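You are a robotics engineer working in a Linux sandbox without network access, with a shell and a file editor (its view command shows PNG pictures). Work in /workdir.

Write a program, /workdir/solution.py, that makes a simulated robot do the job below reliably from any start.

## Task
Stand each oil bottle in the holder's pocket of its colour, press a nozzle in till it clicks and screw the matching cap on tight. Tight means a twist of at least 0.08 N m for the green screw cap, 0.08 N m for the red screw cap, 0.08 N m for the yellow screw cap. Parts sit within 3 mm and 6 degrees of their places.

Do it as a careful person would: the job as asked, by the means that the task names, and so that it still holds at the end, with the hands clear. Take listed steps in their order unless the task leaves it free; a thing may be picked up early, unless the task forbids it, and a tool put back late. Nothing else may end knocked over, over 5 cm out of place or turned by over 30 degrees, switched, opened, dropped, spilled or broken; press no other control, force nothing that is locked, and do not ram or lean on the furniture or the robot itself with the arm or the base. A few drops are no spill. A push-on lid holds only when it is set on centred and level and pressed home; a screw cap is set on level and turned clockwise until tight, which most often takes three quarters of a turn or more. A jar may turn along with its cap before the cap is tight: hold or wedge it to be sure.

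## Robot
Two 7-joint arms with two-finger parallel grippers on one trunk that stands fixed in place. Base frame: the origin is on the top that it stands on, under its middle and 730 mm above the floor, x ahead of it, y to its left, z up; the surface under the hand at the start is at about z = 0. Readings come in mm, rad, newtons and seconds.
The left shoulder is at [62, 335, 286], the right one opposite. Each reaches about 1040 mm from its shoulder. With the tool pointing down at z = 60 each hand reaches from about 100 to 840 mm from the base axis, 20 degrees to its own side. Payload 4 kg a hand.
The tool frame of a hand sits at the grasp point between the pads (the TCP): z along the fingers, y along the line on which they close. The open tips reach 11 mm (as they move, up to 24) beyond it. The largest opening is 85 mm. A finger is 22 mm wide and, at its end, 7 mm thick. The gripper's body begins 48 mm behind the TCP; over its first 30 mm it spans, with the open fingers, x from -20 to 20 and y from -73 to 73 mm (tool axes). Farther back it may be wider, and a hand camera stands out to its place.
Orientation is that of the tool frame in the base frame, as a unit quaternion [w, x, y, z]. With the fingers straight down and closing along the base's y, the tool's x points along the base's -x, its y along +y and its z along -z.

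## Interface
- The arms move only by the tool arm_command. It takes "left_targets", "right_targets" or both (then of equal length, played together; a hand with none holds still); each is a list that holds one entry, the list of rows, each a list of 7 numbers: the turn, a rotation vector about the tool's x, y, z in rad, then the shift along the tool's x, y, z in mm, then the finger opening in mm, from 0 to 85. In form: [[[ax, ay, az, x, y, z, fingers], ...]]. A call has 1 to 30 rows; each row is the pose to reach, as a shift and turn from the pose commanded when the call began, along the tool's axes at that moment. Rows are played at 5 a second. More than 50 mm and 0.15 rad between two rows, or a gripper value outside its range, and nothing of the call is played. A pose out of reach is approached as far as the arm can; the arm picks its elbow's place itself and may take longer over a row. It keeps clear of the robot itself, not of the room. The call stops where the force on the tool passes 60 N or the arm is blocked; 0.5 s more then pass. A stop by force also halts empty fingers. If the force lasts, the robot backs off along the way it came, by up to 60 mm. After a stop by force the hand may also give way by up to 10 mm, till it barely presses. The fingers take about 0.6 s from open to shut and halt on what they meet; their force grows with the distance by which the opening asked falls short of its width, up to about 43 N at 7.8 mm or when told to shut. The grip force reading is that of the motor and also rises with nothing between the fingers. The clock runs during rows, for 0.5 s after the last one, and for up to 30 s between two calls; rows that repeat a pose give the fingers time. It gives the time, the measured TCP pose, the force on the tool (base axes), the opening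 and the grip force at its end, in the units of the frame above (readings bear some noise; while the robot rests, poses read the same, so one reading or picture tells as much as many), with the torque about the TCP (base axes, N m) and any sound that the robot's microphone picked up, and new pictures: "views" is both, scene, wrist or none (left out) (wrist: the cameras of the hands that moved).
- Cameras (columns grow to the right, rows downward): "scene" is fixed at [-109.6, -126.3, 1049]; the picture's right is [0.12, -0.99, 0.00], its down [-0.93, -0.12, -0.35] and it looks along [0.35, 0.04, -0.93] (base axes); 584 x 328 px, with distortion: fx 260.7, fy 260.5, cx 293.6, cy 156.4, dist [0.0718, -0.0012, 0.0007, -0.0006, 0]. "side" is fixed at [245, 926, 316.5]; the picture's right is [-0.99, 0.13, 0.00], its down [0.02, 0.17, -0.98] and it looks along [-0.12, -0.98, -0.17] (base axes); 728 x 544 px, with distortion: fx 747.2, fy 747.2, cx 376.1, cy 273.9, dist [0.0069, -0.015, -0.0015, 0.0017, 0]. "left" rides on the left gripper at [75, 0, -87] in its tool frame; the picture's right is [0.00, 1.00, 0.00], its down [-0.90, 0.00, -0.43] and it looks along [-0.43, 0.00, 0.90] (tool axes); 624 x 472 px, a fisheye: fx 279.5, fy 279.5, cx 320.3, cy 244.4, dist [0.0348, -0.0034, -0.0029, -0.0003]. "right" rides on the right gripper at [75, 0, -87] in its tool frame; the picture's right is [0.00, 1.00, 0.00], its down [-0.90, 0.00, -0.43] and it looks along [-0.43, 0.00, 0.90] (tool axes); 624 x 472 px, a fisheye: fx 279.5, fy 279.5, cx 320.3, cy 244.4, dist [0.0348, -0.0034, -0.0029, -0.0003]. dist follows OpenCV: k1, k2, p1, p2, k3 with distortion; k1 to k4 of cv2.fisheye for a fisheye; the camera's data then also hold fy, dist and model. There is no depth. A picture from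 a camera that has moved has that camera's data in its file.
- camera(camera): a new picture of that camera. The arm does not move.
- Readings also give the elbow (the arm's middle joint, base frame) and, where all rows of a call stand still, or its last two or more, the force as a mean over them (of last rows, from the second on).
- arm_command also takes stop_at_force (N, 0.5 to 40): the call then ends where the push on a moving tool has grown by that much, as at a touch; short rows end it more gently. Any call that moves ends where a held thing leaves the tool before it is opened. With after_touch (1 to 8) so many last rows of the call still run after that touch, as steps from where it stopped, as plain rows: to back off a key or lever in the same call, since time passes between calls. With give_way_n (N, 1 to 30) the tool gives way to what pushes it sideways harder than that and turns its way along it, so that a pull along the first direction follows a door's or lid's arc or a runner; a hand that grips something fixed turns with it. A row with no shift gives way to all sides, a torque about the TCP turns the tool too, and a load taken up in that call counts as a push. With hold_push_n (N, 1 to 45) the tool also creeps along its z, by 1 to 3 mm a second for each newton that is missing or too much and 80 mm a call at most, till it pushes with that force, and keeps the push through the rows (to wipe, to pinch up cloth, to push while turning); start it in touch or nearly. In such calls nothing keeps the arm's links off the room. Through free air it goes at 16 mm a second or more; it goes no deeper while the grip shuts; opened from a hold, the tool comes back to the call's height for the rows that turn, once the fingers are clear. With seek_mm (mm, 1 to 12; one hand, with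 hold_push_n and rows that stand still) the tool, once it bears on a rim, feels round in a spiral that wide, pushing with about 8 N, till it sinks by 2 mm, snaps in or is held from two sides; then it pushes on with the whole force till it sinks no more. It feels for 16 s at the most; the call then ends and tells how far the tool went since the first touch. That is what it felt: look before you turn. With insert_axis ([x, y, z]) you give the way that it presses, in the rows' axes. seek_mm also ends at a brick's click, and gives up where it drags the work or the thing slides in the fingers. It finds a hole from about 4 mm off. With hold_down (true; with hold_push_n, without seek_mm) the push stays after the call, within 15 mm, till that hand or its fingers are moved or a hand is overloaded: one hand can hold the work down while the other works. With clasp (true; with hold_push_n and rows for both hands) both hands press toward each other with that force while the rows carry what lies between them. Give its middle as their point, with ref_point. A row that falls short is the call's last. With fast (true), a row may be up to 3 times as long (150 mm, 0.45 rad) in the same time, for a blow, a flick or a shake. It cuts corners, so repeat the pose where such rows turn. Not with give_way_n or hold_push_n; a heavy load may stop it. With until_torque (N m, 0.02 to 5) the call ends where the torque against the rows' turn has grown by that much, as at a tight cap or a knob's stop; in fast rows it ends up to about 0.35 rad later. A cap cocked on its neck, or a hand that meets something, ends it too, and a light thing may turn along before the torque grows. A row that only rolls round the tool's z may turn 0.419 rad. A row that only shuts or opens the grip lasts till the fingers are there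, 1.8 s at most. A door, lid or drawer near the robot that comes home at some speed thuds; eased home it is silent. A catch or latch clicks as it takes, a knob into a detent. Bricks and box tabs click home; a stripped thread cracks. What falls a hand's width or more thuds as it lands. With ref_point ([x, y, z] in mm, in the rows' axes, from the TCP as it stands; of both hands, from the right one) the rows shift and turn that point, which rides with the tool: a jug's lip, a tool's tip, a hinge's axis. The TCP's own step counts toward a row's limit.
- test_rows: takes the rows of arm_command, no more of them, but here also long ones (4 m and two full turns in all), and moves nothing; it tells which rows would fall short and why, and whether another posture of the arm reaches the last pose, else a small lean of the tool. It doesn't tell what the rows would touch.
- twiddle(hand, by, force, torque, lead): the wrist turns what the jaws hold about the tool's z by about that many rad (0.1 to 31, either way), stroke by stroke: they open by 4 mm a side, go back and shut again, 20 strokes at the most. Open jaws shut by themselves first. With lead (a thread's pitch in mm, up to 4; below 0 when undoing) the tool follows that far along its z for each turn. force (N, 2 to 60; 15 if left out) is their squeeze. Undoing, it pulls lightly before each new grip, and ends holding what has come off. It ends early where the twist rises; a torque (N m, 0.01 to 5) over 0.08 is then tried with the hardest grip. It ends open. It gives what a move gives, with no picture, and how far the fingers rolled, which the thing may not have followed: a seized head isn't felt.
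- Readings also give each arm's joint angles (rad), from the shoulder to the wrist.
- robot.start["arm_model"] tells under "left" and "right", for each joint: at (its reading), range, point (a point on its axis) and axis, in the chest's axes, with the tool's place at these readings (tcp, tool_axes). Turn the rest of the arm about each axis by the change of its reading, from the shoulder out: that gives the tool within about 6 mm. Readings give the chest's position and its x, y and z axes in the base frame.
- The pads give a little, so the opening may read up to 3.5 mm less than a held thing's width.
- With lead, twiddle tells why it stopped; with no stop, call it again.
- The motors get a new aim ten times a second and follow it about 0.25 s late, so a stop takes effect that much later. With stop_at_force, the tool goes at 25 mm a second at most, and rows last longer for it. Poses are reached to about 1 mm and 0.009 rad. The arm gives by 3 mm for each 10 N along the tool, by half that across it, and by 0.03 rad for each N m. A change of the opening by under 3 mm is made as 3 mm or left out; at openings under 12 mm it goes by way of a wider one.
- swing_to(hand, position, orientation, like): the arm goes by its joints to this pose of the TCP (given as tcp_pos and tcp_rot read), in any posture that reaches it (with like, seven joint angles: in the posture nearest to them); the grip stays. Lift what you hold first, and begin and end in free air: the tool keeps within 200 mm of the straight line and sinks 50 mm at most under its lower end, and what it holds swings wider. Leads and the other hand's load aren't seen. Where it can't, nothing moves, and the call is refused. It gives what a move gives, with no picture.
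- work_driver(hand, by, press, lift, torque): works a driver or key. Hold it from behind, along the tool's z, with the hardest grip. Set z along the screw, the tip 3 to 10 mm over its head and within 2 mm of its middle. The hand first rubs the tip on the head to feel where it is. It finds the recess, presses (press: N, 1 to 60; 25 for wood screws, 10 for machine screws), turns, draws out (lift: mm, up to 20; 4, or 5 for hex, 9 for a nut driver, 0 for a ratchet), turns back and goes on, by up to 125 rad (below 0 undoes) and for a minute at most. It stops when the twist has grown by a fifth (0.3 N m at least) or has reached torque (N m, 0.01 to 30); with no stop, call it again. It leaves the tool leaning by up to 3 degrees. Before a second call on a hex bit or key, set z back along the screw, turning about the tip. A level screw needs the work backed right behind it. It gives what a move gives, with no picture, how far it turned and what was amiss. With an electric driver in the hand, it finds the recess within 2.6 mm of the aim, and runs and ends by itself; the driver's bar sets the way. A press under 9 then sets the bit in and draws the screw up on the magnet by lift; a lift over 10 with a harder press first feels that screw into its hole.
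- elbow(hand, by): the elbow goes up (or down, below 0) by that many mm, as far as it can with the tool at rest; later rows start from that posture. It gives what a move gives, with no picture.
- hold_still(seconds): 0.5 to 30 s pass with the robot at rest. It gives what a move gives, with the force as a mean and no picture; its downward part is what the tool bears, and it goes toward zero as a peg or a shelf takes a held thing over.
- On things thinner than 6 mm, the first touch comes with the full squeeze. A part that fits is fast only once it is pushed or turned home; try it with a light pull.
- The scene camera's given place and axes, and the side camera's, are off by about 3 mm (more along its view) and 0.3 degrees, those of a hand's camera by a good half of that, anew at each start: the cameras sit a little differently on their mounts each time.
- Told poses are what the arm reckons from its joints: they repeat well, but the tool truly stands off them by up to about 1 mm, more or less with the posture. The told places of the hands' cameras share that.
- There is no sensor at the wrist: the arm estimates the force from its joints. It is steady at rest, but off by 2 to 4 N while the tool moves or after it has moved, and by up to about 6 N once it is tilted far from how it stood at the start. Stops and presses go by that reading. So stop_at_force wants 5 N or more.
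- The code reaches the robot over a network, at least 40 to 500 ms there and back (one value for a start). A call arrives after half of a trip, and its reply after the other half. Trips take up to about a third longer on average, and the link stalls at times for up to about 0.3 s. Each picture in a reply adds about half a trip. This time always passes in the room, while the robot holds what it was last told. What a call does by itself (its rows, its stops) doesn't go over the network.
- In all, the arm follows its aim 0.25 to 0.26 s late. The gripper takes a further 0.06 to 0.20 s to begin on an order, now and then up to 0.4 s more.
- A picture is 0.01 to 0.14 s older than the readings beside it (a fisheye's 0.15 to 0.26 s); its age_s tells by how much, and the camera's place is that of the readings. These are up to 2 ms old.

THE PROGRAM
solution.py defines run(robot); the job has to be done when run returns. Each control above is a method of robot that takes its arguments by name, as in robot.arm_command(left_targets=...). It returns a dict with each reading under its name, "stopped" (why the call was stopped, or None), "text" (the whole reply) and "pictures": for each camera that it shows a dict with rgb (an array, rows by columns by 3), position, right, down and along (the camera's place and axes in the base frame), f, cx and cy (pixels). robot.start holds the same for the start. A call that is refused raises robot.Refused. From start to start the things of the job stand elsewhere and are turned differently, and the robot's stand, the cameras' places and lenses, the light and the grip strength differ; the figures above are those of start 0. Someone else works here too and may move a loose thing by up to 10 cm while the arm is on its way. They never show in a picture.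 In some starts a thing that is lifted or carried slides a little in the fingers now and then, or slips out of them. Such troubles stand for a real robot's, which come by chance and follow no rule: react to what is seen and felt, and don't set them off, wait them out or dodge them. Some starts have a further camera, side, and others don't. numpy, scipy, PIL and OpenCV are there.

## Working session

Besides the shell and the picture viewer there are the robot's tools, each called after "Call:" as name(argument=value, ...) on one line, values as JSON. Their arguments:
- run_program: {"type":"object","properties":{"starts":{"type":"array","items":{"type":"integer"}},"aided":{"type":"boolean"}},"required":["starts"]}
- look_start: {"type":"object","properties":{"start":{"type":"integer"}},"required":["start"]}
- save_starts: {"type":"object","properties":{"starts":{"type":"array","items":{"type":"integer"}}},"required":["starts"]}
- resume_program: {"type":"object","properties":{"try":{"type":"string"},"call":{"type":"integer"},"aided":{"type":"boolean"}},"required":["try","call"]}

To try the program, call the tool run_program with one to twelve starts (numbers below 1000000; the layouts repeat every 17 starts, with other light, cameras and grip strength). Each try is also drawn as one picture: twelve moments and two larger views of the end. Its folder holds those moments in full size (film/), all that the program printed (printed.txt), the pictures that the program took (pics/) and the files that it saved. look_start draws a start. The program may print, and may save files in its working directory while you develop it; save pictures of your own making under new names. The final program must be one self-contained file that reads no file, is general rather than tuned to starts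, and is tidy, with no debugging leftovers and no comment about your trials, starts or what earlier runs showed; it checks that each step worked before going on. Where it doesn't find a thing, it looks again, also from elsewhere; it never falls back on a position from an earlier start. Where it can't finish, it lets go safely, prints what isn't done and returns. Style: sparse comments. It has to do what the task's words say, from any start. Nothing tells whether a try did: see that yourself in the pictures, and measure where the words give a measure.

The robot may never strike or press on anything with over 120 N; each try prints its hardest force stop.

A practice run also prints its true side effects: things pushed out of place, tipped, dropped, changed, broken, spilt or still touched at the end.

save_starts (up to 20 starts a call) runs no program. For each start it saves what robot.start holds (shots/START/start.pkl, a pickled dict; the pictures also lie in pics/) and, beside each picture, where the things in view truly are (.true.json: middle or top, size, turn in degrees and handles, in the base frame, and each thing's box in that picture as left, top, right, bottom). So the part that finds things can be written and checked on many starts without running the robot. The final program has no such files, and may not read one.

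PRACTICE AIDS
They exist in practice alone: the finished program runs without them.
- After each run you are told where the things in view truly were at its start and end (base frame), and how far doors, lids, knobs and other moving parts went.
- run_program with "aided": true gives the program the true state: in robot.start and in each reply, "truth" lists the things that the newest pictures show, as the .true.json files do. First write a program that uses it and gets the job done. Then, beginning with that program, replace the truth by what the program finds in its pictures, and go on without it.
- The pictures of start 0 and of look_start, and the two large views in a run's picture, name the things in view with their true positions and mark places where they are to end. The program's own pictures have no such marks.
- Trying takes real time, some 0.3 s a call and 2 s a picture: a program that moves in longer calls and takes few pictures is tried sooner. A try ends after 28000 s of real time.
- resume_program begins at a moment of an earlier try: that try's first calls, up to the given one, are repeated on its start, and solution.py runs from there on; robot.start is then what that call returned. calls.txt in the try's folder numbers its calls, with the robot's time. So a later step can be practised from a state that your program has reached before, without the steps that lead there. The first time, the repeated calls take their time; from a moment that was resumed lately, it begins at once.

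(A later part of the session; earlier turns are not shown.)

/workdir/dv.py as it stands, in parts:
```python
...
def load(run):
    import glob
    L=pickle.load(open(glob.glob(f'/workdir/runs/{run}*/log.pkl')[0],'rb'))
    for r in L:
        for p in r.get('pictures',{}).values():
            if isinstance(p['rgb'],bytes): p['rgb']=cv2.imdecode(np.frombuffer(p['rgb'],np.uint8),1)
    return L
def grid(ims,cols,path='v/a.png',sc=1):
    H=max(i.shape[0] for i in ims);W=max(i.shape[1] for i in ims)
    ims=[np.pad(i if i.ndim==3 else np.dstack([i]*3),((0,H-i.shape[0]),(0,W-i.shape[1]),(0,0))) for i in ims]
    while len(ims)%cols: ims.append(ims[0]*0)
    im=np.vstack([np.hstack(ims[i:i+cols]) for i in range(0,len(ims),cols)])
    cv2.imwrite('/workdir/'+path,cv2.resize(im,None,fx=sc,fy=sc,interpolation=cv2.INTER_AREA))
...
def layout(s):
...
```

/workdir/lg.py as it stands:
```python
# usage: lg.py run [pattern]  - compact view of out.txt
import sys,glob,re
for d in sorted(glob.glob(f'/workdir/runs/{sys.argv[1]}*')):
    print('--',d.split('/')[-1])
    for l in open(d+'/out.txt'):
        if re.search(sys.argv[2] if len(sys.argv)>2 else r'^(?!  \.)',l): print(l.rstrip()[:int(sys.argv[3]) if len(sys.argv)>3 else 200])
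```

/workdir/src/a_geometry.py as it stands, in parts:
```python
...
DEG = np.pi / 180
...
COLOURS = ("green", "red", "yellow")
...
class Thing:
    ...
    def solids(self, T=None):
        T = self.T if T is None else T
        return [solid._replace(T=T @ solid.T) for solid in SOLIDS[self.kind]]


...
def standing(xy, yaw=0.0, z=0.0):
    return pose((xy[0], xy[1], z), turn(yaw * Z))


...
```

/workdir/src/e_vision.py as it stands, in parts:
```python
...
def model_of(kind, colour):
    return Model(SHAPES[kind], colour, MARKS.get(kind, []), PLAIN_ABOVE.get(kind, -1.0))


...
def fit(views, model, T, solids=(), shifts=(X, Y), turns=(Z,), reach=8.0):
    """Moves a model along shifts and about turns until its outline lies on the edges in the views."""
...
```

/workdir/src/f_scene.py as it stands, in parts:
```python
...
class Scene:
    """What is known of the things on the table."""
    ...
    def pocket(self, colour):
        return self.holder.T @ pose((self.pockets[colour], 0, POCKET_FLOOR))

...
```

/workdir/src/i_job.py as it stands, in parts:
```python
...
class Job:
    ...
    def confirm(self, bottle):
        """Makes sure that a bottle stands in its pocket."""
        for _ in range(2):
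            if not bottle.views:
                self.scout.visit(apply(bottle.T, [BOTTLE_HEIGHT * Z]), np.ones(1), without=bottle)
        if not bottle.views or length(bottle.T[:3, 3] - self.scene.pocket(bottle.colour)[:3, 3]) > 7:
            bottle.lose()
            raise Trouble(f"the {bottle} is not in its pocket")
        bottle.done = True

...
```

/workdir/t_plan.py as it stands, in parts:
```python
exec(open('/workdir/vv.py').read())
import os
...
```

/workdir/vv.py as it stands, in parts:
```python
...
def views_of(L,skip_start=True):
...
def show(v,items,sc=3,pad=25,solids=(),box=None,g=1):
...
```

```bash
cd /workdir; python3 lg.py 016 '# hand' | python3 -c "
import sys,re,numpy as np
for l in sys.stdin:
    if l.startswith('--'): run=l.strip()[-2:]; continue
    m=re.match(r'.*hand (\w+) (\w+) fit \[(.*?)\] (\S+) (\S+) (\S+) TRUE \[(.*?)\] tilt (\d+) \(expected (\d+)',l)
    if not m: print(run,l.strip()); continue
    f=np.array(m[3].split(),float); t=np.array(m[7].split(),float)
    if np.abs(t).max()>2.2 or abs(int(m[8])-int(m[9]))>3 or (np.abs(f-t).max()>3): print(run,m[1],m[2],'fit',f,m[4],'s',m[5],m[6],'true',t,m[8],m[9])
" | head -90
```

```text
34 yellow bottle fit [-6.7  0.   2.8] -3.6 s 0.62 1.0 true [-0.9 -0.6  0. ] 0 0
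34 red bottle fit [-5.3 -0.  -0.1] -6.5 s 0.61 1.0 true [-1.5 -0.7  0.3] 0 0
34 red bottle fit [-5.3  0.   0.3] -6.9 s 0.62 1.0 true [-1.  -0.5  0.2] 0 0
34 white nozzle fit [ 13.2   0.  -23.4] 66.0 s 0.64 1.0 true [ 0.7 -0.1 -0.2] 90 90
34 white nozzle fit [ 21.4   0.  -28.1] 27.4 s 0.49 1.0 true [ 0.6 -0.8 -0.3] 90 90
34 white nozzle fit [ 21.5   0.  -34.1] 50.9 s 0.77 1.0 true [ 0.4  0.6 -0.3] 0 0
34 white nozzle fit [-5.   0.   6.9] -5.3 s 0.76 1.0 true [-0.4 -0.3 -0.2] 90 90
34 white nozzle fit [-3.8  0.   4.5] -1.8 s 0.75 1.0 true [-0.8 -0.5 -0.5] 90 90
34 white nozzle fit [  9.9  -0.  -14. ] 38.9 s 0.75 1.0 true [-1.6 -0.8  1.5] 2 0
34 white nozzle fit [-3.5  0.   5.5] -8.9 s 0.68 1.0 true [ 0.3 -0.5  0.1] 90 90
34 white nozzle fit [ 13.6  -0.  -15.2] -6.9 s 0.51 1.0 true [ 0.2 -0.4  0.3] 90 90
34 white nozzle fit [ 16.7   0.  -21.7] 27.7 s 0.51 1.0 true [-0.1  0.1 -0.4] 90 90
34 white nozzle fit [ 12.5   0.  -25.8] -106.8 s 0.63 0.88 true [-0.9 -0.1  0.5] 89 90
34 white nozzle fit [  8.2  -0.  -19.8] 52.8 s 0.67 1.0 true [-1.8 -0.2  2.3] 2 0
34 green cap fit [-0.5  0.   0.4] -2.2 s 0.87 0.68 true [-0.5  0.1  0.8] 180 0
34 yellow cap fit [-3.1 -0.   2.5] 6.0 s 0.64 1.0 true [-0.4  0.6 -0.6] 0 0
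34 green cap fit [ 0.  -0.   5.1] 9.9 s 0.8 0.95 true [-0.  -0.4  0.3] 0 0
35 green bottle fit [ 1.9 -0.  -2.2] -1.3 s 0.69 1.0 true [-1.8  0.7  0.1] 0 0
35 yellow bottle fit [-1.1  0.  -6.4] -7.1 s 0.66 1.0 true [-1.4 -0.7  0. ] 0 0
35 red bottle fit [-1.9  0.  -6.6] -8.5 s 0.67 1.0 true [-0.7 -0.6 -0.1] 0 0
35 red bottle fit [-1.8  0.  -6.9] -8.1 s 0.63 1.0 true [-0.7  0.3 -0.3] 0 0
35 white nozzle fit [-3.6  0.   4.6] -3.8 s 0.79 1.0 true [-0.9  0.3  0.6] 90 90
35 white nozzle fit [  8.1  -0.  -13.7] 20.4 s 0.45 1.0 true [-0.2  0.1 -0.1] 90 90
35 white nozzle fit [ 22.3   0.  -41.7] -104.9 s 0.76 0.9 true [-0.4  0.4  0. ] 2 0
35 white nozzle fit [-2.8 -0.   3.8] -2.0 s 0.73 1.0 true [-0.5  0.3 -0.5] 90 90
35 white nozzle fit [-2.8  0.   3.8] -5.0 s 0.74 1.0 true [ 0.7  0.3 -0.5] 0 0
35 white nozzle fit [ 14.4  -0.  -20.7] 32.1 s 0.68 1.0 true [ 0.5 -0.8  0.4] 90 90
35 white nozzle fit [ 13.7  -0.  -17.3] 61.9 s 0.6 1.0 true [ 0.3 -0.6  0.1] 90 90
35 white nozzle fit [ 15.5  -0.  -21.6] 29.9 s 0.56 1.0 true [ 0.3 -0.9  0.4] 90 90
35 white nozzle fit [ 22.4  -0.  -37.3] 62.5 s 0.69 1.0 true [-0.7 -0.9  0.5] 90 90
35 white nozzle fit [ 23.1  -0.  -38.6] -1.4 s 0.64 1.0 true [-0.2 -0.3  0.3] 90 90
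35 white nozzle fit [ 22.8   0.  -35.6] 62.7 s 0.69 1.0 true [-0.2  0.9  0.3] 0 0
35 green cap fit [ 2.8  0.  -4.7] 4.8 s 0.6 1.0 true [-0.9 -0.5 -0.8] 0 0
36 white nozzle fit [-9.6  0.  13.9] 2.8 s 0.41 1.0 true [ 0.  -0.5  0.1] 92 90
36 green bottle fit [-4.1  0.   1. ] -3.6 s 0.52 1.0 true [-0.6 -0.  -0.1] 0 0
36 green bottle fit [-4.6  0.   1.3] -3.4 s 0.52 1.0 true [-0.6 -0.2  0.2] 0 0
36 green bottle fit [ 23.1  -0.  -13.5] 5.5 s 0.49 1.0 true [ 0.1 -0.2 -0.9] 0 0
36 red bottle fit [ -1.    0.  -15.8] -13.4 s 0.59 1.0 true [-0.6 -0.1  0.4] 0 0
36 red bottle fit [  1.7  -0.  -16.2] -11.9 s 0.56 1.0 true [-0.8 -0.8  0. ] 0 0
36 red bottle fit [  0.7  -0.  -12.5] -9.8 s 0.61 1.0 true [-0.8 -0.5  0.1] 2 0
36 yellow bottle fit [-0.4 -0.  -3.9] -4.9 s 0.62 1.0 true [-0.3  0.6  0. ] 0 0
36 white nozzle fit [-1.3 -0.   3.2] -0.1 s 0.75 1.0 true [ 0.5  0.6 -0.7] 0 0
36 white nozzle fit [ 12.4  -0.  -15.6] 35.1 s 0.7 1.0 true [-0.7  0.9 -0.2] 90 90
36 red cap fit [-0.5 -0.  -3.8] -7.2 s 0.5 1.0 true [-1.2  0.3 -0.1] 1 0
37 green bottle fit [-0.9  0.  -6.8] -8.0 s 0.66 1.0 true [-0.8  0.2 -0.2] 0 0
37 red bottle fit [-1.9  0.  -5.9] -8.4 s 0.66 1.0 true [-0.1  0.2  0.4] 0 0
37 red bottle fit [-1.1  0.  -6.4] -8.1 s 0.67 1.0 true [0.5 0.3 0. ] 0 0
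37 yellow bottle fit [ -1.5  -0.  -10. ] -9.3 s 0.71 1.0 true [ 0.7 -0.3  0.1] 0 0
37 yellow bottle fit [ -1.3  -0.  -10.2] -9.1 s 0.68 1.0 true [ 0.6 -0.3 -0. ] 0 0
37 yellow bottle fit [ -0.5  -0.  -10.9] -9.0 s 0.61 1.0 true [ 0.  -0.5 -0.4] 0 0
37 white nozzle fit [ 2.8  0.  -5.6] 10.4 s 0.68 1.0 true [-0.  -0.4 -0.1] 90 90
38 green bottle fit [ 3.8 -0.  -1. ] 8.3 s 0.7 1.0 true [-0.9 -0.1  0.1] 0 0
38 green bottle fit [ 3.2  0.  -0.3] 6.1 s 0.67 1.0 true [-0.6  0.1  0.3] 0 0
38 green bottle fit [ 2.5 -0.  -0. ] 5.5 s 0.66 1.0 true [-1.1  0.1  0.1] 0 0
38 red bottle fit [  2.7   0.  -13.2] -7.2 s 0.51 1.0 true [0.8 0.1 0.3] 1 0
38 red bottle fit [ -0.3   0.  -13. ] -9.1 s 0.54 1.0 true [1.1 0.3 0.1] 1 0
38 red bottle fit [  3.4   0.  -13.7] -7.0 s 0.51 1.0 true [0. 0. 1.] 1 0
38 yellow bottle fit [-1.9  0.  -6.5] -8.4 s 0.72 1.0 true [ 0.1 -0.2 -0.1] 1 0
38 yellow bottle fit [-1.6  0.  -6.7] -8.3 s 0.67 1.0 true [ 0.1 -0.6  0.3] 1 0
39 green bottle fit [ 0.1  0.  -3. ] -4.3 s 0.57 1.0 true [-0.1 -0.4  0.3] 0 0
39 red bottle fit [10.   0.  -7.2] 29.9 s 0.57 1.0 true [-0.7  0.1  0.9] 0 0
39 red bottle fit [ 7.8  0.  -4.3] 21.0 s 0.58 1.0 true [-0.9  0.1  1. ] 0 0
39 red bottle fit [11.  -0.  -7.1] 29.0 s 0.55 1.0 true [-1.2 -0.3  0.8] 0 0
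39 yellow bottle fit [ 0.4 -0.  -3.8] -3.4 s 0.71 1.0 true [ 0.1  0.  -0.5] 0 0
39 yellow bottle fit [-1.  0. -4.] -5.2 s 0.72 1.0 true [ 0.2 -0.  -0.5] 0 0
39 yellow bottle fit [-1.8  0.  -5.9] -7.6 s 0.65 1.0 true [-0.  -0.4 -0.3] 0 0
39 white nozzle fit [  5.4  -0.  -10.3] -16.3 s 0.39 1.0 true [-1.  -0.   0.9] 0 0
39 white nozzle fit [-1.8 -0.   3.1] 5.2 s 0.71 1.0 true [ 0.  -1.5 -0.1] 91 90
39 white nozzle fit [ 24.5  -0.  -26.1] -11.5 s 0.42 1.0 true [ 0.6 -0.6  0.2] 91 90
39 yellow cap fit [-2.1  0.   3.6] -2.0 s 0.76 0.99 true [ 0.2 -0.3  0.3] 90 90
39 yellow cap fit [-3.6 -0.   0.4] -12.4 s 0.43 0.99 true [ 0.2 -0.2  0.4] 90 90
39 yellow cap fit [2.6 0.  6.6] 13.9 s 0.82 0.99 true [ 1.3 -0.  -0.1] 1 0
40 green bottle fit [ 4.1  0.  -1.2] 5.8 s 0.52 1.0 true [-0.1  0.5  0.4] 0 0
40 green bottle fit [ 7.2 -0.   0. ] 10.6 s 0.55 1.0 true [ 0.3 -0.1 -0.4] 0 0
40 green bottle fit [12.  -0.  -2.5] 20.3 s 0.59 1.0 true [ 0.4  0.1 -0.1] 0 0
40 yellow bottle fit [-0.4 -0.  -4.4] -5.0 s 0.66 1.0 true [-0.2  0.2 -0.1] 0 0
40 yellow bottle fit [-0.9 -0.  -3.6] -4.8 s 0.67 1.0 true [ 0.1 -0.9 -0.2] 0 0
40 white nozzle fit [-2.1 -0.   4.9] 3.0 s 0.74 1.0 true [ 0.8 -0.  -0. ] 90 90
40 white nozzle fit [ 21.1  -0.  -36.8] -8.8 s 0.57 1.0 true [ 1.1  0.2 -0.1] 90 90
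40 white nozzle fit [ 19.7  -0.  -34.2] 54.2 s 0.61 1.0 true [ 1.3  0.4 -0.1] 90 90
40 white nozzle fit [ 19.2  -0.  -35.4] 58.6 s 0.76 1.0 true [ 0.5  0.  -0.5] 0 0
41 green bottle fit [ -1.9  -0.  -11.1] -9.6 s 0.68 1.0 true [ 0.2  0.9 -0.1] 0 0
41 green bottle fit [ -2.   -0.  -10.9] -9.4 s 0.64 1.0 true [ 0.   0.6 -0.4] 0 0
41 green bottle fit [ -0.7   0.  -10.9] -8.8 s 0.65 1.0 true [ 0.5  0.  -0.4] 0 0
41 red bottle fit [-0.8 -0.  -4.2] -4.4 s 0.68 1.0 true [-0.  -0.1 -0.4] 0 0
41 red bottle fit [-5.7 -0.  -6.2] -10.2 s 0.69 1.0 true [ 0.3  0.4 -1.1] 0 0
41 red bottle fit [-4.9 -0.  -6. ] -9.0 s 0.64 1.0 true [-0.2  0.9 -1.3] 0 0
41 yellow bottle fit [ 5.   0.  -2.4] 9.5 s 0.55 1.0 true [ 0.1 -0.9  0.1] 0 0
41 yellow bottle fit [ 7.1  0.  -0.9] 14.6 s 0.48 1.0 true [-0.1 -0.6  0.4] 0 0
41 yellow bottle fit [ 6.9  0.  -0.3] 12.9 s 0.57 1.0 true [-0.1 -1.1 -0. ] 0 0
```

```bash
cd /workdir; cat > slides.py <<'E'
import sys,re,glob,numpy as np
for d in sorted(glob.glob(f'runs/{sys.argv[1]}*')):
  n=0;k=0
  for l in open(d+'/out.txt'):
    m=re.match(r'  \.\[(\d+)\]',l)
    if m: n=int(m[1])
    if '=====' in l: k=0
    if 'slipped' in l: print(d[-2:],n,l.strip())
    m=re.match(r'.*# hand (\w+) (\w+) (.*) TRUE \[(.*?)\] tilt (\d+) \(expected (\d+)',l)
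    if not m: continue
    t=np.array(m[4].split(),float); k+=1
    if np.abs(t).max()>2.2 or abs(int(m[5])-int(m[6]))>3: print(d[-2:],n,k,m[1],m[2],m[3],'true',t,m[5],m[6])
E
python3 slides.py 016; grep -n "slipped" -B14 -A12 runs/016_start41/out.txt | grep -v "swing_to" | cut -c1-210 | head -70
```

```text
34 305 3 white nozzle fit [  8.2  -0.  -19.8] 52.8 0.67 1.0 true [-1.8 -0.2  2.3] 2 0
34 365 3 green cap fit [-0.5  0.   0.4] -2.2 0.87 0.68 true [-0.5  0.1  0.8] 180 0
41 114 2 white nozzle fit [-16.9   0.   20.1] 7.3 0.0 0.23 true [-120.    -2.6   11.1] 90 90
41 117 the white nozzle slipped out of the right hand; trying again
41 187 the white nozzle slipped out of the right hand; trying again
91-  .[100] t194.8 arm_command right  p[260.3, 62.4, 205.3] tilt20 F[1.2, 0.4, 0.0] w40.0/0.2  
95-  .[106] t211.5 arm_command right  p[384.6, 262.9, 80.0] tilt20 F[0.4, 3.0, -0.8] w36.0/0.1  
96-  # close white nozzle 0.93 1.0 [ 0.3 -0.   0. ] [ 0.5 -0.1  0. ]
97-  .[109] t214.4 arm_command right  p[384.1, 262.5, 79.9] tilt20 F[0.7, 2.3, -1.0] w36.0/0.1  
98-  .[110] t217.2 arm_command right {'stop_at_force': 8} p[374.9, 278.8, 27.7] tilt20 F[-1.1, -0.3, 1.0] w36.0/0.0  
99-  .[111] t218.8 arm_command right  p[375.1, 278.7, 27.8] tilt20 F[-1.3, -0.8, 0.9] w17.6/50.7  
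100-  # width 17.6 18.0
101-  # hand white nozzle fit [-1.  -0.   1.7] 2.3 0.74 0.93 TRUE [-0.4  0.8 -0.1] tilt 90 (expected 90)
102-  .[114] t221.9 arm_command right  p[384.5, 262.0, 79.6] tilt20 F[-1.0, 1.1, 0.9] w7.2/2.5  
103-  # hand white nozzle fit [-16.9   0.   20.1] 7.3 0.0 0.23 TRUE [-120.    -2.6   11.1] tilt 90 (expected 90)
104-  .[117] t223.6 arm_command right  p[384.2, 261.6, 79.6] tilt20 F[0.4, 0.5, 1.3] w0.0/40.1 stopped in row 1 (right hand): the held thing left the tool; the comma 
105:the white nozzle slipped out of the right hand; trying again
106-  .[119] t229.2 arm_command right  p[384.5, 261.8, 206.5] tilt20 F[-0.5, -0.2, 1.8] w0.0/39.9  
110-  .[127] t242.9 arm_command right  p[295.3, -530.3, 405.7] tilt0 F[0.6, 0.9, 1.3] w85.1/0.1  
114-  # found white nozzle [427.4 177.3   9. ] [-0.44  0.9   0.  ] 0.86 1.2
115-  # ===== white nozzle left to green bottle tilts 20 70
--
150-  .[170] t320.9 arm_command left  p[295.6, 325.7, 248.9] tilt70 F[-2.1, 2.4, -1.2] w30.4/0.1  
154-  .[176] t339.1 arm_command right  p[180.6, 57.9, 83.6] tilt15 F[-1.7, 2.3, 0.5] w35.6/0.1  
155-  # close white nozzle 0.96 1.0 [-0. -0.  0.] [-0.  -0.2  0. ]
156-  .[179] t341.9 arm_command right  p[180.5, 57.8, 83.6] tilt16 F[-2.8, 2.9, 0.7] w35.6/0.1  
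157-  .[180] t344.7 arm_command right {'stop_at_force': 8} p[175.5, 72.2, 30.6] tilt16 F[-0.1, 0.4, -1.7] w35.6/0.0  
158-  .[181] t346.4 arm_command right  p[175.5, 72.2, 30.7] tilt16 F[1.0, 0.0, 0.2] w17.6/50.8  
159-  # width 17.6 18.0
160-  # hand white nozzle fit [ 0.4 -0.  -0.8] -0.6 0.79 0.91 TRUE [-0.8  0.   0. ] tilt 90 (expected 90)
161-  .[184] t349.3 arm_command right  p[180.7, 57.9, 83.6] tilt16 F[-2.0, 1.0, -0.1] w17.6/51.0  
162-  # hand white nozzle fit [ 0.4 -0.  -1.2] -2.4 0.75 0.91 TRUE [ 0.1 -0.2  0. ] tilt 90 (expected 90)
163-  .[187] t354.2 arm_command right  p[234.2, 172.2, 174.5] tilt75 F[-1.6, 2.4, 2.4] w0.0/40.6 stopped in row 16 (right hand): the held thing left the tool; the comm {'heard': 'thud'}
164:the white nozzle slipped out of the right hand; trying again
165-  .[189] t359.4 arm_command right  p[234.4, 172.2, 258.0] tilt75 F[-0.6, 2.5, 2.0] w0.0/40.7  
169-  .[197] t375.2 arm_command right  p[294.9, -530.5, 405.7] tilt0 F[-1.4, 0.4, 1.3] w84.8/0.0  
173-  .[205] t400.7 arm_command left  p[295.5, 530.1, 405.9] tilt0 F[0.7, 0.5, 1.5] w85.1/0.1  
```

```bash
cd /workdir; cat >> vv.py <<'E'
def tagged(run):
    L=dv.load(run); vs=views_of(L,False); ks=[k for k,r in enumerate(L) for _ in r.get('pictures',{})]
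    for v,k in zip(vs,ks): v.k=k
    return L,vs
def true_scene(s):
    sc=Scene()
    for k,c,p,y in dv.layout(s):
        if k in('leaflet','carton','holder','stand'): next(t for t in sc.fixtures if t.kind==k).T=standing(p,y*DEG)
    sc.pockets=dict(green=-85,red=0,yellow=85); return sc
E
cat > t_seat.py <<'E'
exec(open('/workdir/vv.py').read())
import re
ims=[]
for s,col in ((36,'green'),(42,'red'),(43,'green')):
    L,vs=tagged(f'016_start{s}'); sc=true_scene(s); t=sc.bottles[COLOURS.index(col)]; t.T=sc.pocket(col)
    txt=open(f'runs/016_start{s}/out.txt').read(); n=int(re.findall(r'\.\[(\d+)\]',txt[:txt.index('is not in its pocket')])[-1])
    for v in [v for v in vs if v.k<=n+3][-3:]:
        f=sc.fit([v],t,t.T,6); print(s,v.k,round(f.score,2),round(f.seen,2),(f.T-t.T)[:3,3].round(1),v.table)
        ims.append(cv2.resize(show(v,[(model_of('bottle',col),f.T)],3,25,sc.solids(t),g=.7),(440,440)))
dv.grid(ims,3)
E
python3 t_seat.py
```

```text
36 81 0.65 1.0 [-0.4  0.3  0. ] [ 0.06 -0.25  4.27]
36 87 0.6 1.0 [0.  0.5 0. ] [ 0.06 -0.25  4.26]
36 91 0.78 1.0 [-0.2 -0.5  0. ] [ 0.06 -0.25  4.31]
42 48 0.68 1.0 [-1.1  0.4  0. ] [ 0.13 -0.31  4.36]
42 54 0.6 1.0 [-1.   0.1  0. ] [ 0.13 -0.31  4.26]
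42 58 0.79 1.0 [-1.5 -0.2  0. ] [ 0.13 -0.31  4.2 ]
43 39 0.69 1.0 [-0.   0.7  0. ] [ 0.19 -0.3   4.51]
43 44 0.6 1.0 [0.7 0.3 0. ] [ 0.19 -0.3   4.45]
43 47 0.71 1.0 [-0.2 -0.6  0. ] [ 0.19 -0.3   4.59]
```

View /workdir/v/a.png

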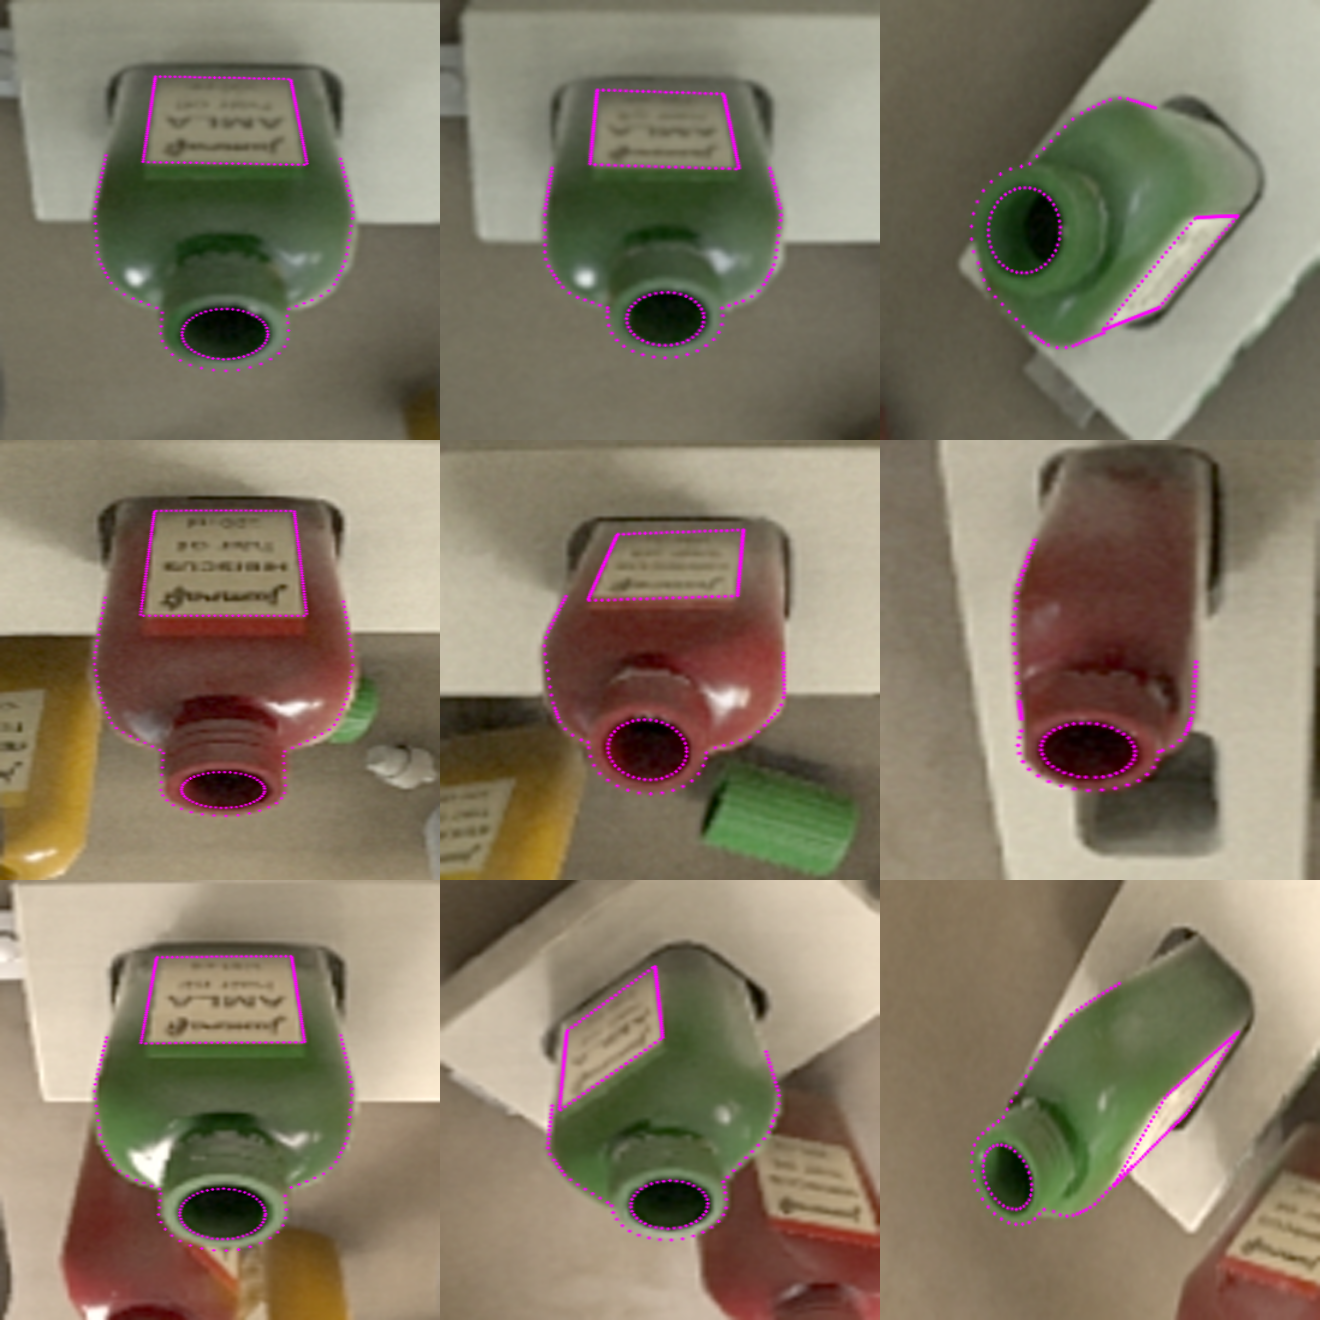

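```bash
cd /workdir && wc -l src/*.py && cat src/a_geometry.py src/c_arm.py
```

```text
  217 src/a_geometry.py
  175 src/c_arm.py
  160 src/d_body.py
  307 src/e_vision.py
  158 src/f_scene.py
  307 src/g_plan.py
  166 src/h_eyes.py
  395 src/i_job.py
 1885 total
"""Stands three oil bottles in their holder, presses a nozzle into each and screws the caps on.

Lengths are in mm and angles in rad. Poses are 4x4 matrices in the base frame.
"""
import copy
import itertools
from collections import namedtuple

import cv2
import numpy as np
from scipy.ndimage import gaussian_filter1d, map_coordinates, maximum_filter
from scipy.sparse.csgraph import dijkstra
from scipy.spatial.transform import Rotation

X, Y, Z = np.eye(3)
DEG = np.pi / 180
HANDS = ("left", "right")
COLOURS = ("green", "red", "yellow")


class Trouble(Exception):
    """A step did not work; the job may go on after a fresh look."""


# ---------------------------------------------------------------- geometry

def unit(v):
    return v / np.maximum(np.linalg.norm(v, axis=-1, keepdims=True), 1e-9)


def length(v):
    return np.linalg.norm(v, axis=-1)


def turn(vector):
    return Rotation.from_rotvec(vector).as_matrix()


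def turn_vector(R):
    return Rotation.from_matrix(R).as_rotvec()


def pose(position=(0, 0, 0), R=np.eye(3)):
    T = np.eye(4)
    T[:3, :3], T[:3, 3] = R, position
    return T


def frame(y, z):
    """Rotation whose z is as given and whose y is as near to the given one as can be."""
    z = unit(z)
    x = unit(np.cross(y, z))
    return np.stack([x, np.cross(z, x), z], -1)


def heading(angle):
    return np.array([np.cos(angle), np.sin(angle), 0.0])


def moved(T, shift):
    return pose(T[:3, 3] + shift, T[:3, :3])


def apply(T, points):
    return np.asarray(points, float) @ np.swapaxes(T[..., :3, :3], -1, -2) + (
        T[:3, 3] if T.ndim == 2 else T[:, None, :3, 3])


def inverse(T):
    return np.linalg.inv(T)


def apart(A, B):
    """Distance and angle between two poses."""
    return length(A[:3, 3] - B[:3, 3]), length(turn_vector(A[:3, :3].T @ B[:3, :3]))


def between(A, B, step=25.0, angle=0.1):
    """Evenly spaced poses from just after A up to B."""
    shift, spin = B[:3, 3] - A[:3, 3], turn_vector(A[:3, :3].T @ B[:3, :3])
    n = int(max(length(shift) / step, length(spin) / angle)) + 1
    share = np.arange(1, n + 1)[:, None] / n
    poses = np.tile(np.eye(4), (n, 1, 1))
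    poses[:, :3, :3], poses[:, :3, 3] = A[:3, :3] @ turn(share * spin), A[:3, 3] + share * shift
    return poses


def through(corners, step=25.0, angle=0.1):
    return np.concatenate([between(a, b, step, angle) for a, b in zip(corners, corners[1:])])


def ring(z, hx, hy=None, r=None, cx=0.0, cy=0.0, n=7):
    """Outline of a rounded rectangle at height z; a circle if only hx is given."""
    hy, r = (hx, hx) if hy is None else (hy, r)
    a = np.concatenate([(k + np.linspace(0, 1, n)) * np.pi / 2 for k in range(4)])
    sx, sy = np.repeat([1, -1, -1, 1], n), np.repeat([1, 1, -1, -1], n)
    points = np.stack([cx + sx * (hx - r) + r * np.cos(a), cy + sy * (hy - r) + r * np.sin(a), 0 * a + z], 1)
    return points[length(points - np.roll(points, 1, 0)) > 1e-6]


class Solid(namedtuple("Solid", "T half r")):
    """A box with its four upright edges rounded, which may also be a cylinder."""

    def distance(self, points):
        q = np.abs((points - self.T[:3, 3]) @ self.T[:3, :3]) - (np.array(self.half) - (self.r, self.r, 0))
        x, y, z = q[..., 0], q[..., 1], q[..., 2]
        side = np.hypot(np.maximum(x, 0), np.maximum(y, 0)) + np.minimum(np.maximum(x, y), 0) - self.r
        return np.hypot(np.maximum(side, 0), np.maximum(z, 0)) + np.minimum(np.maximum(side, z), 0)

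    def grown(self, by):
        return Solid(self.T, np.array(self.half) + by, self.r + by)

    def corners(self):
        return apply(self.T, np.vstack([ring(s * self.half[2], *self.half[:2], self.r, n=4) for s in (-1, 1)]))


def rod(a, b, r):
    a, b = np.array(a, float), np.array(b, float)
    return Solid(pose((a + b) / 2, frame(np.array([0.3, 0.8, 0.52]), b - a)), (r, r, length(b - a) / 2), r)


def clearance(points, radii, solids, reach=60.0):
    """Least gap between each set of balls and the solids; gaps above reach count as reach."""
    flat = points.reshape(-1, 3)
    radii = np.broadcast_to(radii, points.shape[:-1]).ravel()
    gaps = np.full(len(flat), reach)
    squares = np.einsum("ij,ij->i", flat, flat)
    for solid in solids:
        centre = solid.T[:3, 3]
        near = np.flatnonzero(squares - 2 * flat @ centre + centre @ centre
                              < (radii + reach + length(solid.half)) ** 2)
        if len(near):
            gaps[near] = np.minimum(gaps[near], solid.distance(flat[near]) - radii[near])
    return gaps.reshape(points.shape[:-1]).min(-1)


# ---------------------------------------------------------------- the things

BOTTLE_HEIGHT, CAP_HEIGHT, NOZZLE_HEIGHT, PLUG_LENGTH = 118.0, 38.5, 27.0, 8.0
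HOLDER_HEIGHT, POCKET_PITCH, POCKET_FLOOR = 41.0, 85.0, 8.0
# Height of a part's foot over the foot of its bottle.
NOZZLE_HOME, CAP_LOOSE, CAP_TIGHT = 111.0, 109.0, 103.0

# Each shape is a list of convex pieces; its origin is the middle of its foot.
SHAPES = {
    "bottle": [np.vstack([ring(0, 22.4, 13.4, 7.5), ring(86, 22.4, 13.4, 7.5), ring(94, 20, 13, 8.5), ring(103, 11.5)]),
               np.vstack([ring(103, 9.7), ring(BOTTLE_HEIGHT, 9.7)])],
    "cap": [np.vstack([ring(0, 14.1), ring(37.5, 14.1), ring(CAP_HEIGHT, 13.2)])],
    "nozzle": [np.vstack([ring(0, 5.1), ring(1.2, 6.3), ring(PLUG_LENGTH, 6.3)]),
               np.vstack([ring(PLUG_LENGTH, 9), ring(18, 9)]),
               np.vstack([ring(18, 4.7), ring(NOZZLE_HEIGHT, 2.6)])],
    "holder": [np.vstack([ring(0, 130, 35, 0), ring(HOLDER_HEIGHT, 130, 35, 0)])],
    "stand": [np.vstack([ring(0, 65, 20, 0), ring(14, 65, 20, 0)])],
    "carton": [np.vstack([ring(0, 180, 140, 0), ring(200, 180, 140, 0)])],
    "leaflet": [np.vstack([ring(0, 210, 1, 0, cy=-95), ring(265, 210, 1, 0, cy=64)])],
}


def bounding_solid(piece):
    low, high = piece.min(0), piece.max(0)
    half = (high - low) / 2
    return Solid(pose((low + high) / 2), half, half[0] if length(piece[:, :2]).max() < half[0] + 0.1 else 0.0)


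SOLIDS = {kind: [bounding_solid(piece) for piece in pieces] for kind, pieces in SHAPES.items()}
SOLIDS["bottle"][0] = SOLIDS["bottle"][0]._replace(r=6.0).grown(0.6)
SOLIDS["holder"].append(Solid(pose((0, 0, 3)), (152, 11, 3), 0.0))
SOLIDS["leaflet"] = [Solid(pose((0, -15.5, 132.5), turn(-31 * DEG * X)), (210, 3, 156), 0.0),
                     Solid(pose((0, 0, 2)), (210, 97, 2), 0.0),
                     Solid(pose((0, 48, 85)), (150, 40, 85), 0.0)]


class Thing:
    def __init__(self, kind, colour, T=None):
        self.kind, self.colour = kind, colour
        self.T = self.last = T
        self.views, self.evidence = [], 0.0
        self.seat, self.done, self.absent, self.failures = None, False, False, 0

    def lose(self):
        self.last = self.last if self.T is None else self.T
        self.T, self.views, self.evidence, self.seat, self.done = None, [], 0.0, None, False

    def __str__(self):
        return f"{self.colour} {self.kind}"

    @property
    def axis(self):
        return self.T[:3, 2]

    @property
    def centre(self):
        return self.T[:3, 3] + self.axis * height(self.kind) / 2

    @property
    def upright(self):
        return self.axis[2] > 0.96

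    def solids(self, T=None):
        T = self.T if T is None else T
        return [solid._replace(T=T @ solid.T) for solid in SOLIDS[self.kind]]


def height(kind):
    return SHAPES[kind][-1][:, 2].max()


def standing(xy, yaw=0.0, z=0.0):
    return pose((xy[0], xy[1], z), turn(yaw * Z))


def resting(kind, centre, R, level=0.0):
    """Pose of a thing that is turned by R and rests on a level with its middle over centre."""
    T = pose(np.append(centre[:2], 0) - R[:, 2] * height(kind) / 2, R)
    return moved(T, Z * (level - apply(T, np.vstack(SHAPES[kind]))[:, 2].min()))


# ---------------------------------------------------------------- the robot's shape

OPEN = 85.0
CAMERA_IN_TOOL = pose((75, 0, -87), frame(np.array([-0.9, 0, -0.43]), np.array([-0.43, 0, 0.9])))
MAST = [rod((0, 0, 0), (0, 0, 80), 46), Solid(pose((-19, 0, 89)), (91, 25, 11), 8.0),
        rod((0, 0, 90), (-240, 0, 930), 21), Solid(pose((-150, 0, 900)), (150, 130, 120), 0.0)]


def tip_reach(opening):
    """How far the fingertips stand out beyond the TCP."""
    return np.sqrt(57.0 ** 2 - (opening / 2 - 6) ** 2) - 32.65


def finger_joints(opening):
    """Knuckles of the finger on the +y side as (y, z): inner link, outer link, each from palm to finger."""
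    half, tip = opening / 2, tip_reach(opening)
    swing = 0.8 * (1 - opening / OPEN) - 0.117
    return np.array([(13.2, -77), (half + 7.7, tip - 44.5),
                     (30.6 + 31.7 * np.cos(swing), -83.3 + 31.7 * np.sin(swing)), (half + 25.5, tip - 51)])


def hand_balls(opening):
    """The hand as balls (x, y, z, radius) in the tool frame."""
    half, tip = opening / 2, tip_reach(opening)
    a, b, c, d = finger_joints(opening)
    finger = [(x, half + y, tip - z, 1) for x in (-10, -3.3, 3.3, 10) for y in (1, 6.5) for z in (1, 9, 18, 28)]
    finger += [(x, half + 10, tip - z, 3) for x in (-5, 5) for z in (11, 20, 30)]
    finger += [(x, *p, 7) for x in (-13, 13) for p in np.linspace(a, b, 5)]
    finger += [(x, *p, 7.5) for x in (-8, 8) for p in [*np.linspace(c, d, 5), (b + d) / 2]]
    finger += [(0, 22, -86, 20), (-45, 5, -95, 14), (-45, 5, -109, 14), (60, 10, -152, 17), (60, 30, -152, 17)]
    body = [(27 * np.cos(t), 27 * np.sin(t), -114, 12) for t in np.arange(8) * np.pi / 4]
    body += [(0, 0, -96, 30), (81, 0, -99, 21), (54, 0, -113, 8), (0, 0, -309, 56)]
    body += [(0, 0, z, 41) for z in (-145, -175, -205, -235, -265)]
    finger = np.array(finger, float)
    balls = np.vstack([finger, finger * (1, -1, 1, 1), body])
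    balls[:, 3] += np.clip(-balls[:, 2] / 25, 0, 6)
    return balls


def finger_solids(tool, opening):
    """What of a hand can hide things from its own camera."""
    half, tip = opening / 2, tip_reach(opening)
    a, b, c, d = finger_joints(opening)
    solids = [Solid(tool @ pose((0, 0, -92)), (34, 45, 29), 0.0)]
    for side in (1, -1):
        solids.append(Solid(tool @ pose((0, side * (half + 4.2), tip - 19)), (11.6, 4, 19.8), 0.0))
        solids.append(Solid(tool @ pose((0, side * (half + 11), tip - 27)), (8, 4, 20), 0.0))
        for p, q, wide in ((a, b, 20.5), (c, d, 15), (b, d, 15)):
            p, q = np.array([0, side * p[0], p[1]]), np.array([0, side * q[0], q[1]])
            solids.append(Solid(tool @ pose((p + q) / 2, frame(X, q - p)), (7, wide, length(q - p) / 2 + 7), 0.0))
    return solids


def thing_balls(kind, T):
    """A part at T as balls."""
    balls = {"nozzle": [(0, 0, 6, 7), (0, 0, 13, 10), (0, 0, 23, 4.5)],
             "cap": [(*p, 5) for z in (4, 19, 35) for p in ring(z, 10, n=3)],
             "bottle": [(*p, 5) for z in range(4, 95, 12) for p in ring(z, 18.5, 9.5, 2, n=2)] + [(0, 0, 110, 12)]}
    balls = np.array(balls[kind], float)
    return np.c_[apply(T, balls[:, :3]), balls[:, 3]]


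def hand_clearance(poses, balls, solids, floor=0.0):
    """Gap between balls that ride with the tool and the solids; the gap to the table counts floor more."""
    points = apply(poses, balls[:, :3])
    table = (points[..., 2] - balls[:, 3]).min(-1) + floor
    return np.minimum(clearance(points, balls[:, 3], solids, 40.0), table)


def euler_zyz(R):
    """Euler angles with the first within a quarter turn of zero, and their twin."""
    a = np.stack([np.arctan2(R[..., 1, 2], R[..., 0, 2]), np.arccos(np.clip(R[..., 2, 2], -1, 1)),
                  np.arctan2(R[..., 2, 1], -R[..., 2, 0])], -1)
    return a, np.stack([wrap(a[..., 0] + np.pi), -a[..., 1], wrap(a[..., 2] + np.pi)], -1)


def wrap(angle):
    return (angle + np.pi) % (2 * np.pi) - np.pi


class Arm:
    """Kinematics of one arm."""

    def __init__(self, hand, start):
        model = start["arm_model"][hand]
        chest = pose(start["chest position"], np.array(start["chest axes"]).T)
        self.hand, self.side = hand, 1 if hand == "left" else -1
        self.at, self.limits = np.array(model["at"]), np.array(model["range"])
        self.points = apply(chest, model["point"])
        self.axes = unit(np.array(model["axis"]) @ chest[:3, :3].T)
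        _, y, z = np.array(model["tool_axes"])
        self.tool = chest @ pose(model["tcp"], frame(y, z))
        tool, points, axes = (a[0] for a in self.forward(np.zeros((1, 7))))
        self.signs = np.sign(axes.sum(1))
        self.tool_at_zero = tool[:3, :3]
        self.shoulder = np.append(points[0, :2], points[1, 2])
        self.upper, self.fore, self.wrist = np.diff([points[1, 2], points[3, 2], points[5, 2], tool[2, 3]])
        self.column = [rod(self.shoulder * (1, 1, 0), self.shoulder - 60 * Z, 47),
                       rod(self.shoulder - 75 * Z, self.shoulder + 60 * Z, 68),
                       Solid(pose(self.shoulder * (1, 1, 0) + (-40, 0, 45)), (14, 28, 45), 0.0)]

    def forward(self, q):
        """Tool poses, joint points and joint axes for rows of joint angles."""
        R, shift, points, axes = np.tile(np.eye(3), (len(q), 1, 1)), np.zeros((len(q), 3)), [], []
        for point, axis, angle in zip(self.points, self.axes, (q - self.at).T):
            points.append(R @ point + shift)
            axes.append(R @ axis)
            K = np.cross(np.eye(3), axis)
            R = R @ (np.eye(3) + np.sin(angle)[:, None, None] * K + (1 - np.cos(angle))[:, None, None] * (K @ K))
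            shift = points[-1] - R @ point
        tool = np.tile(np.eye(4), (len(q), 1, 1))
        tool[:, :3, :3], tool[:, :3, 3] = R @ self.tool[:3, :3], R @ self.tool[:3, 3] + shift
        return tool, np.stack(points, 1), np.stack(axes, 1)

    def solve(self, poses, swivel):
        """Approximate joint angles with the elbow swivelled away from straight up; NaN where out of reach."""
        reach = poses[:, :3, 3] - self.wrist * poses[:, :3, 2] - self.shoulder
        span = length(reach)
        along = reach / span[:, None]
        with np.errstate(invalid="ignore"):
            lift = np.arccos((self.upper ** 2 + span ** 2 - self.fore ** 2) / (2 * self.upper * span))[:, None]
        across = unit(np.cross(Z, along))
        out = np.cos(swivel) * np.cross(along, across) + np.sin(swivel) * across
        upper = np.cos(lift) * along + np.sin(lift) * out
        fore = (reach - self.upper * upper) / self.fore
        hinge = unit(np.cross(upper, fore)) * self.signs[3]
        a, b = euler_zyz(frame(hinge, upper))
        shoulder = np.where(np.abs(a[:, 2:]) < np.abs(b[:, 2:]), a, b)
        a, b = euler_zyz(np.swapaxes(frame(hinge, fore), 1, 2) @ poses[:, :3, :3] @ self.tool_at_zero.T)
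        wrist = np.where(np.abs(a[:, :1]) < np.abs(b[:, :1]) + 1.2 * np.sign(a[:, 1:2] * self.signs[5]), a, b)
        bend = np.arccos(np.clip((upper * fore).sum(1), -1, 1)) * self.signs[3]
        return np.c_[shoulder, bend, wrist] * self.signs

    def slack(self, q):
        """Distance of the nearest joint from its end; negative where q is not a posture."""
        return np.nan_to_num(np.minimum(q - self.limits[:, 0], self.limits[:, 1] - q).min(-1), nan=-1.0)

    def follow(self, q, poses):
        """Postures in which the arm goes through the poses with the least joint motion, or None."""
        postures = []
        for goal in poses:
            for _ in range(8):
                tool, points, axes = (a[0] for a in self.forward(q[None]))
                error = np.r_[(goal[:3, 3] - tool[:3, 3]) / 300, turn_vector(goal[:3, :3] @ tool[:3, :3].T)]
                if length(error) < 0.004:
                    break
                J = np.c_[np.cross(axes, tool[:3, 3] - points) / 300, axes].T
                q = q + J.T @ np.linalg.solve(J @ J.T + 1e-3 * np.eye(6), error)
            else:
                return None
            if self.slack(q) < 0.03 or q[3] < 0.3:
                return None
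            postures.append(q)
        return np.array(postures)

    def link_solids(self, q, opening):
        tool, points, _ = (a[0] for a in self.forward(q[None]))
        hand = Solid(tool @ pose((15, 0, -72)), (85, max(48, opening / 2 + 32), 97), 30.0)
        return [rod(points[1], points[3], 52), rod(points[3], points[5], 50), hand,
                rod(points[3] - 55 * Z, points[3] + 55 * Z, 62),
                rod(points[5] - 50 * tool[:3, 2], points[6], 50)]

    def link_clearance(self, q, solids):
        """Gap between the arm's two long links and the solids, the table, or its own hand."""
        tool, points, _ = self.forward(q)
        shoulder, elbow, wrist = points[:, 1], points[:, 3], points[:, 5]
        upper = np.linspace(shoulder, elbow, 8, axis=1)[:, 2:]
        links = np.concatenate([upper, np.linspace(elbow, wrist, 7, axis=1)[:, 1:]], 1)
        radii = np.array([48, 48, 48, 48, 52, 62, 52, 48, 44, 44, 48, 54])
        gap = np.minimum(clearance(links, radii, solids), (links[..., 2] - radii).min(1))
        hand = apply(tool, [(0, 0, -220), (0, 0, -140), (0, 0, -50), (70, 0, -110), (60, 0, -150)])
        own = length(hand[:, :, None] - upper[:, None]) - np.array([42, 55, 60, 28, 45])[:, None] - 50
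        return np.minimum(gap, own.min((1, 2)))
```

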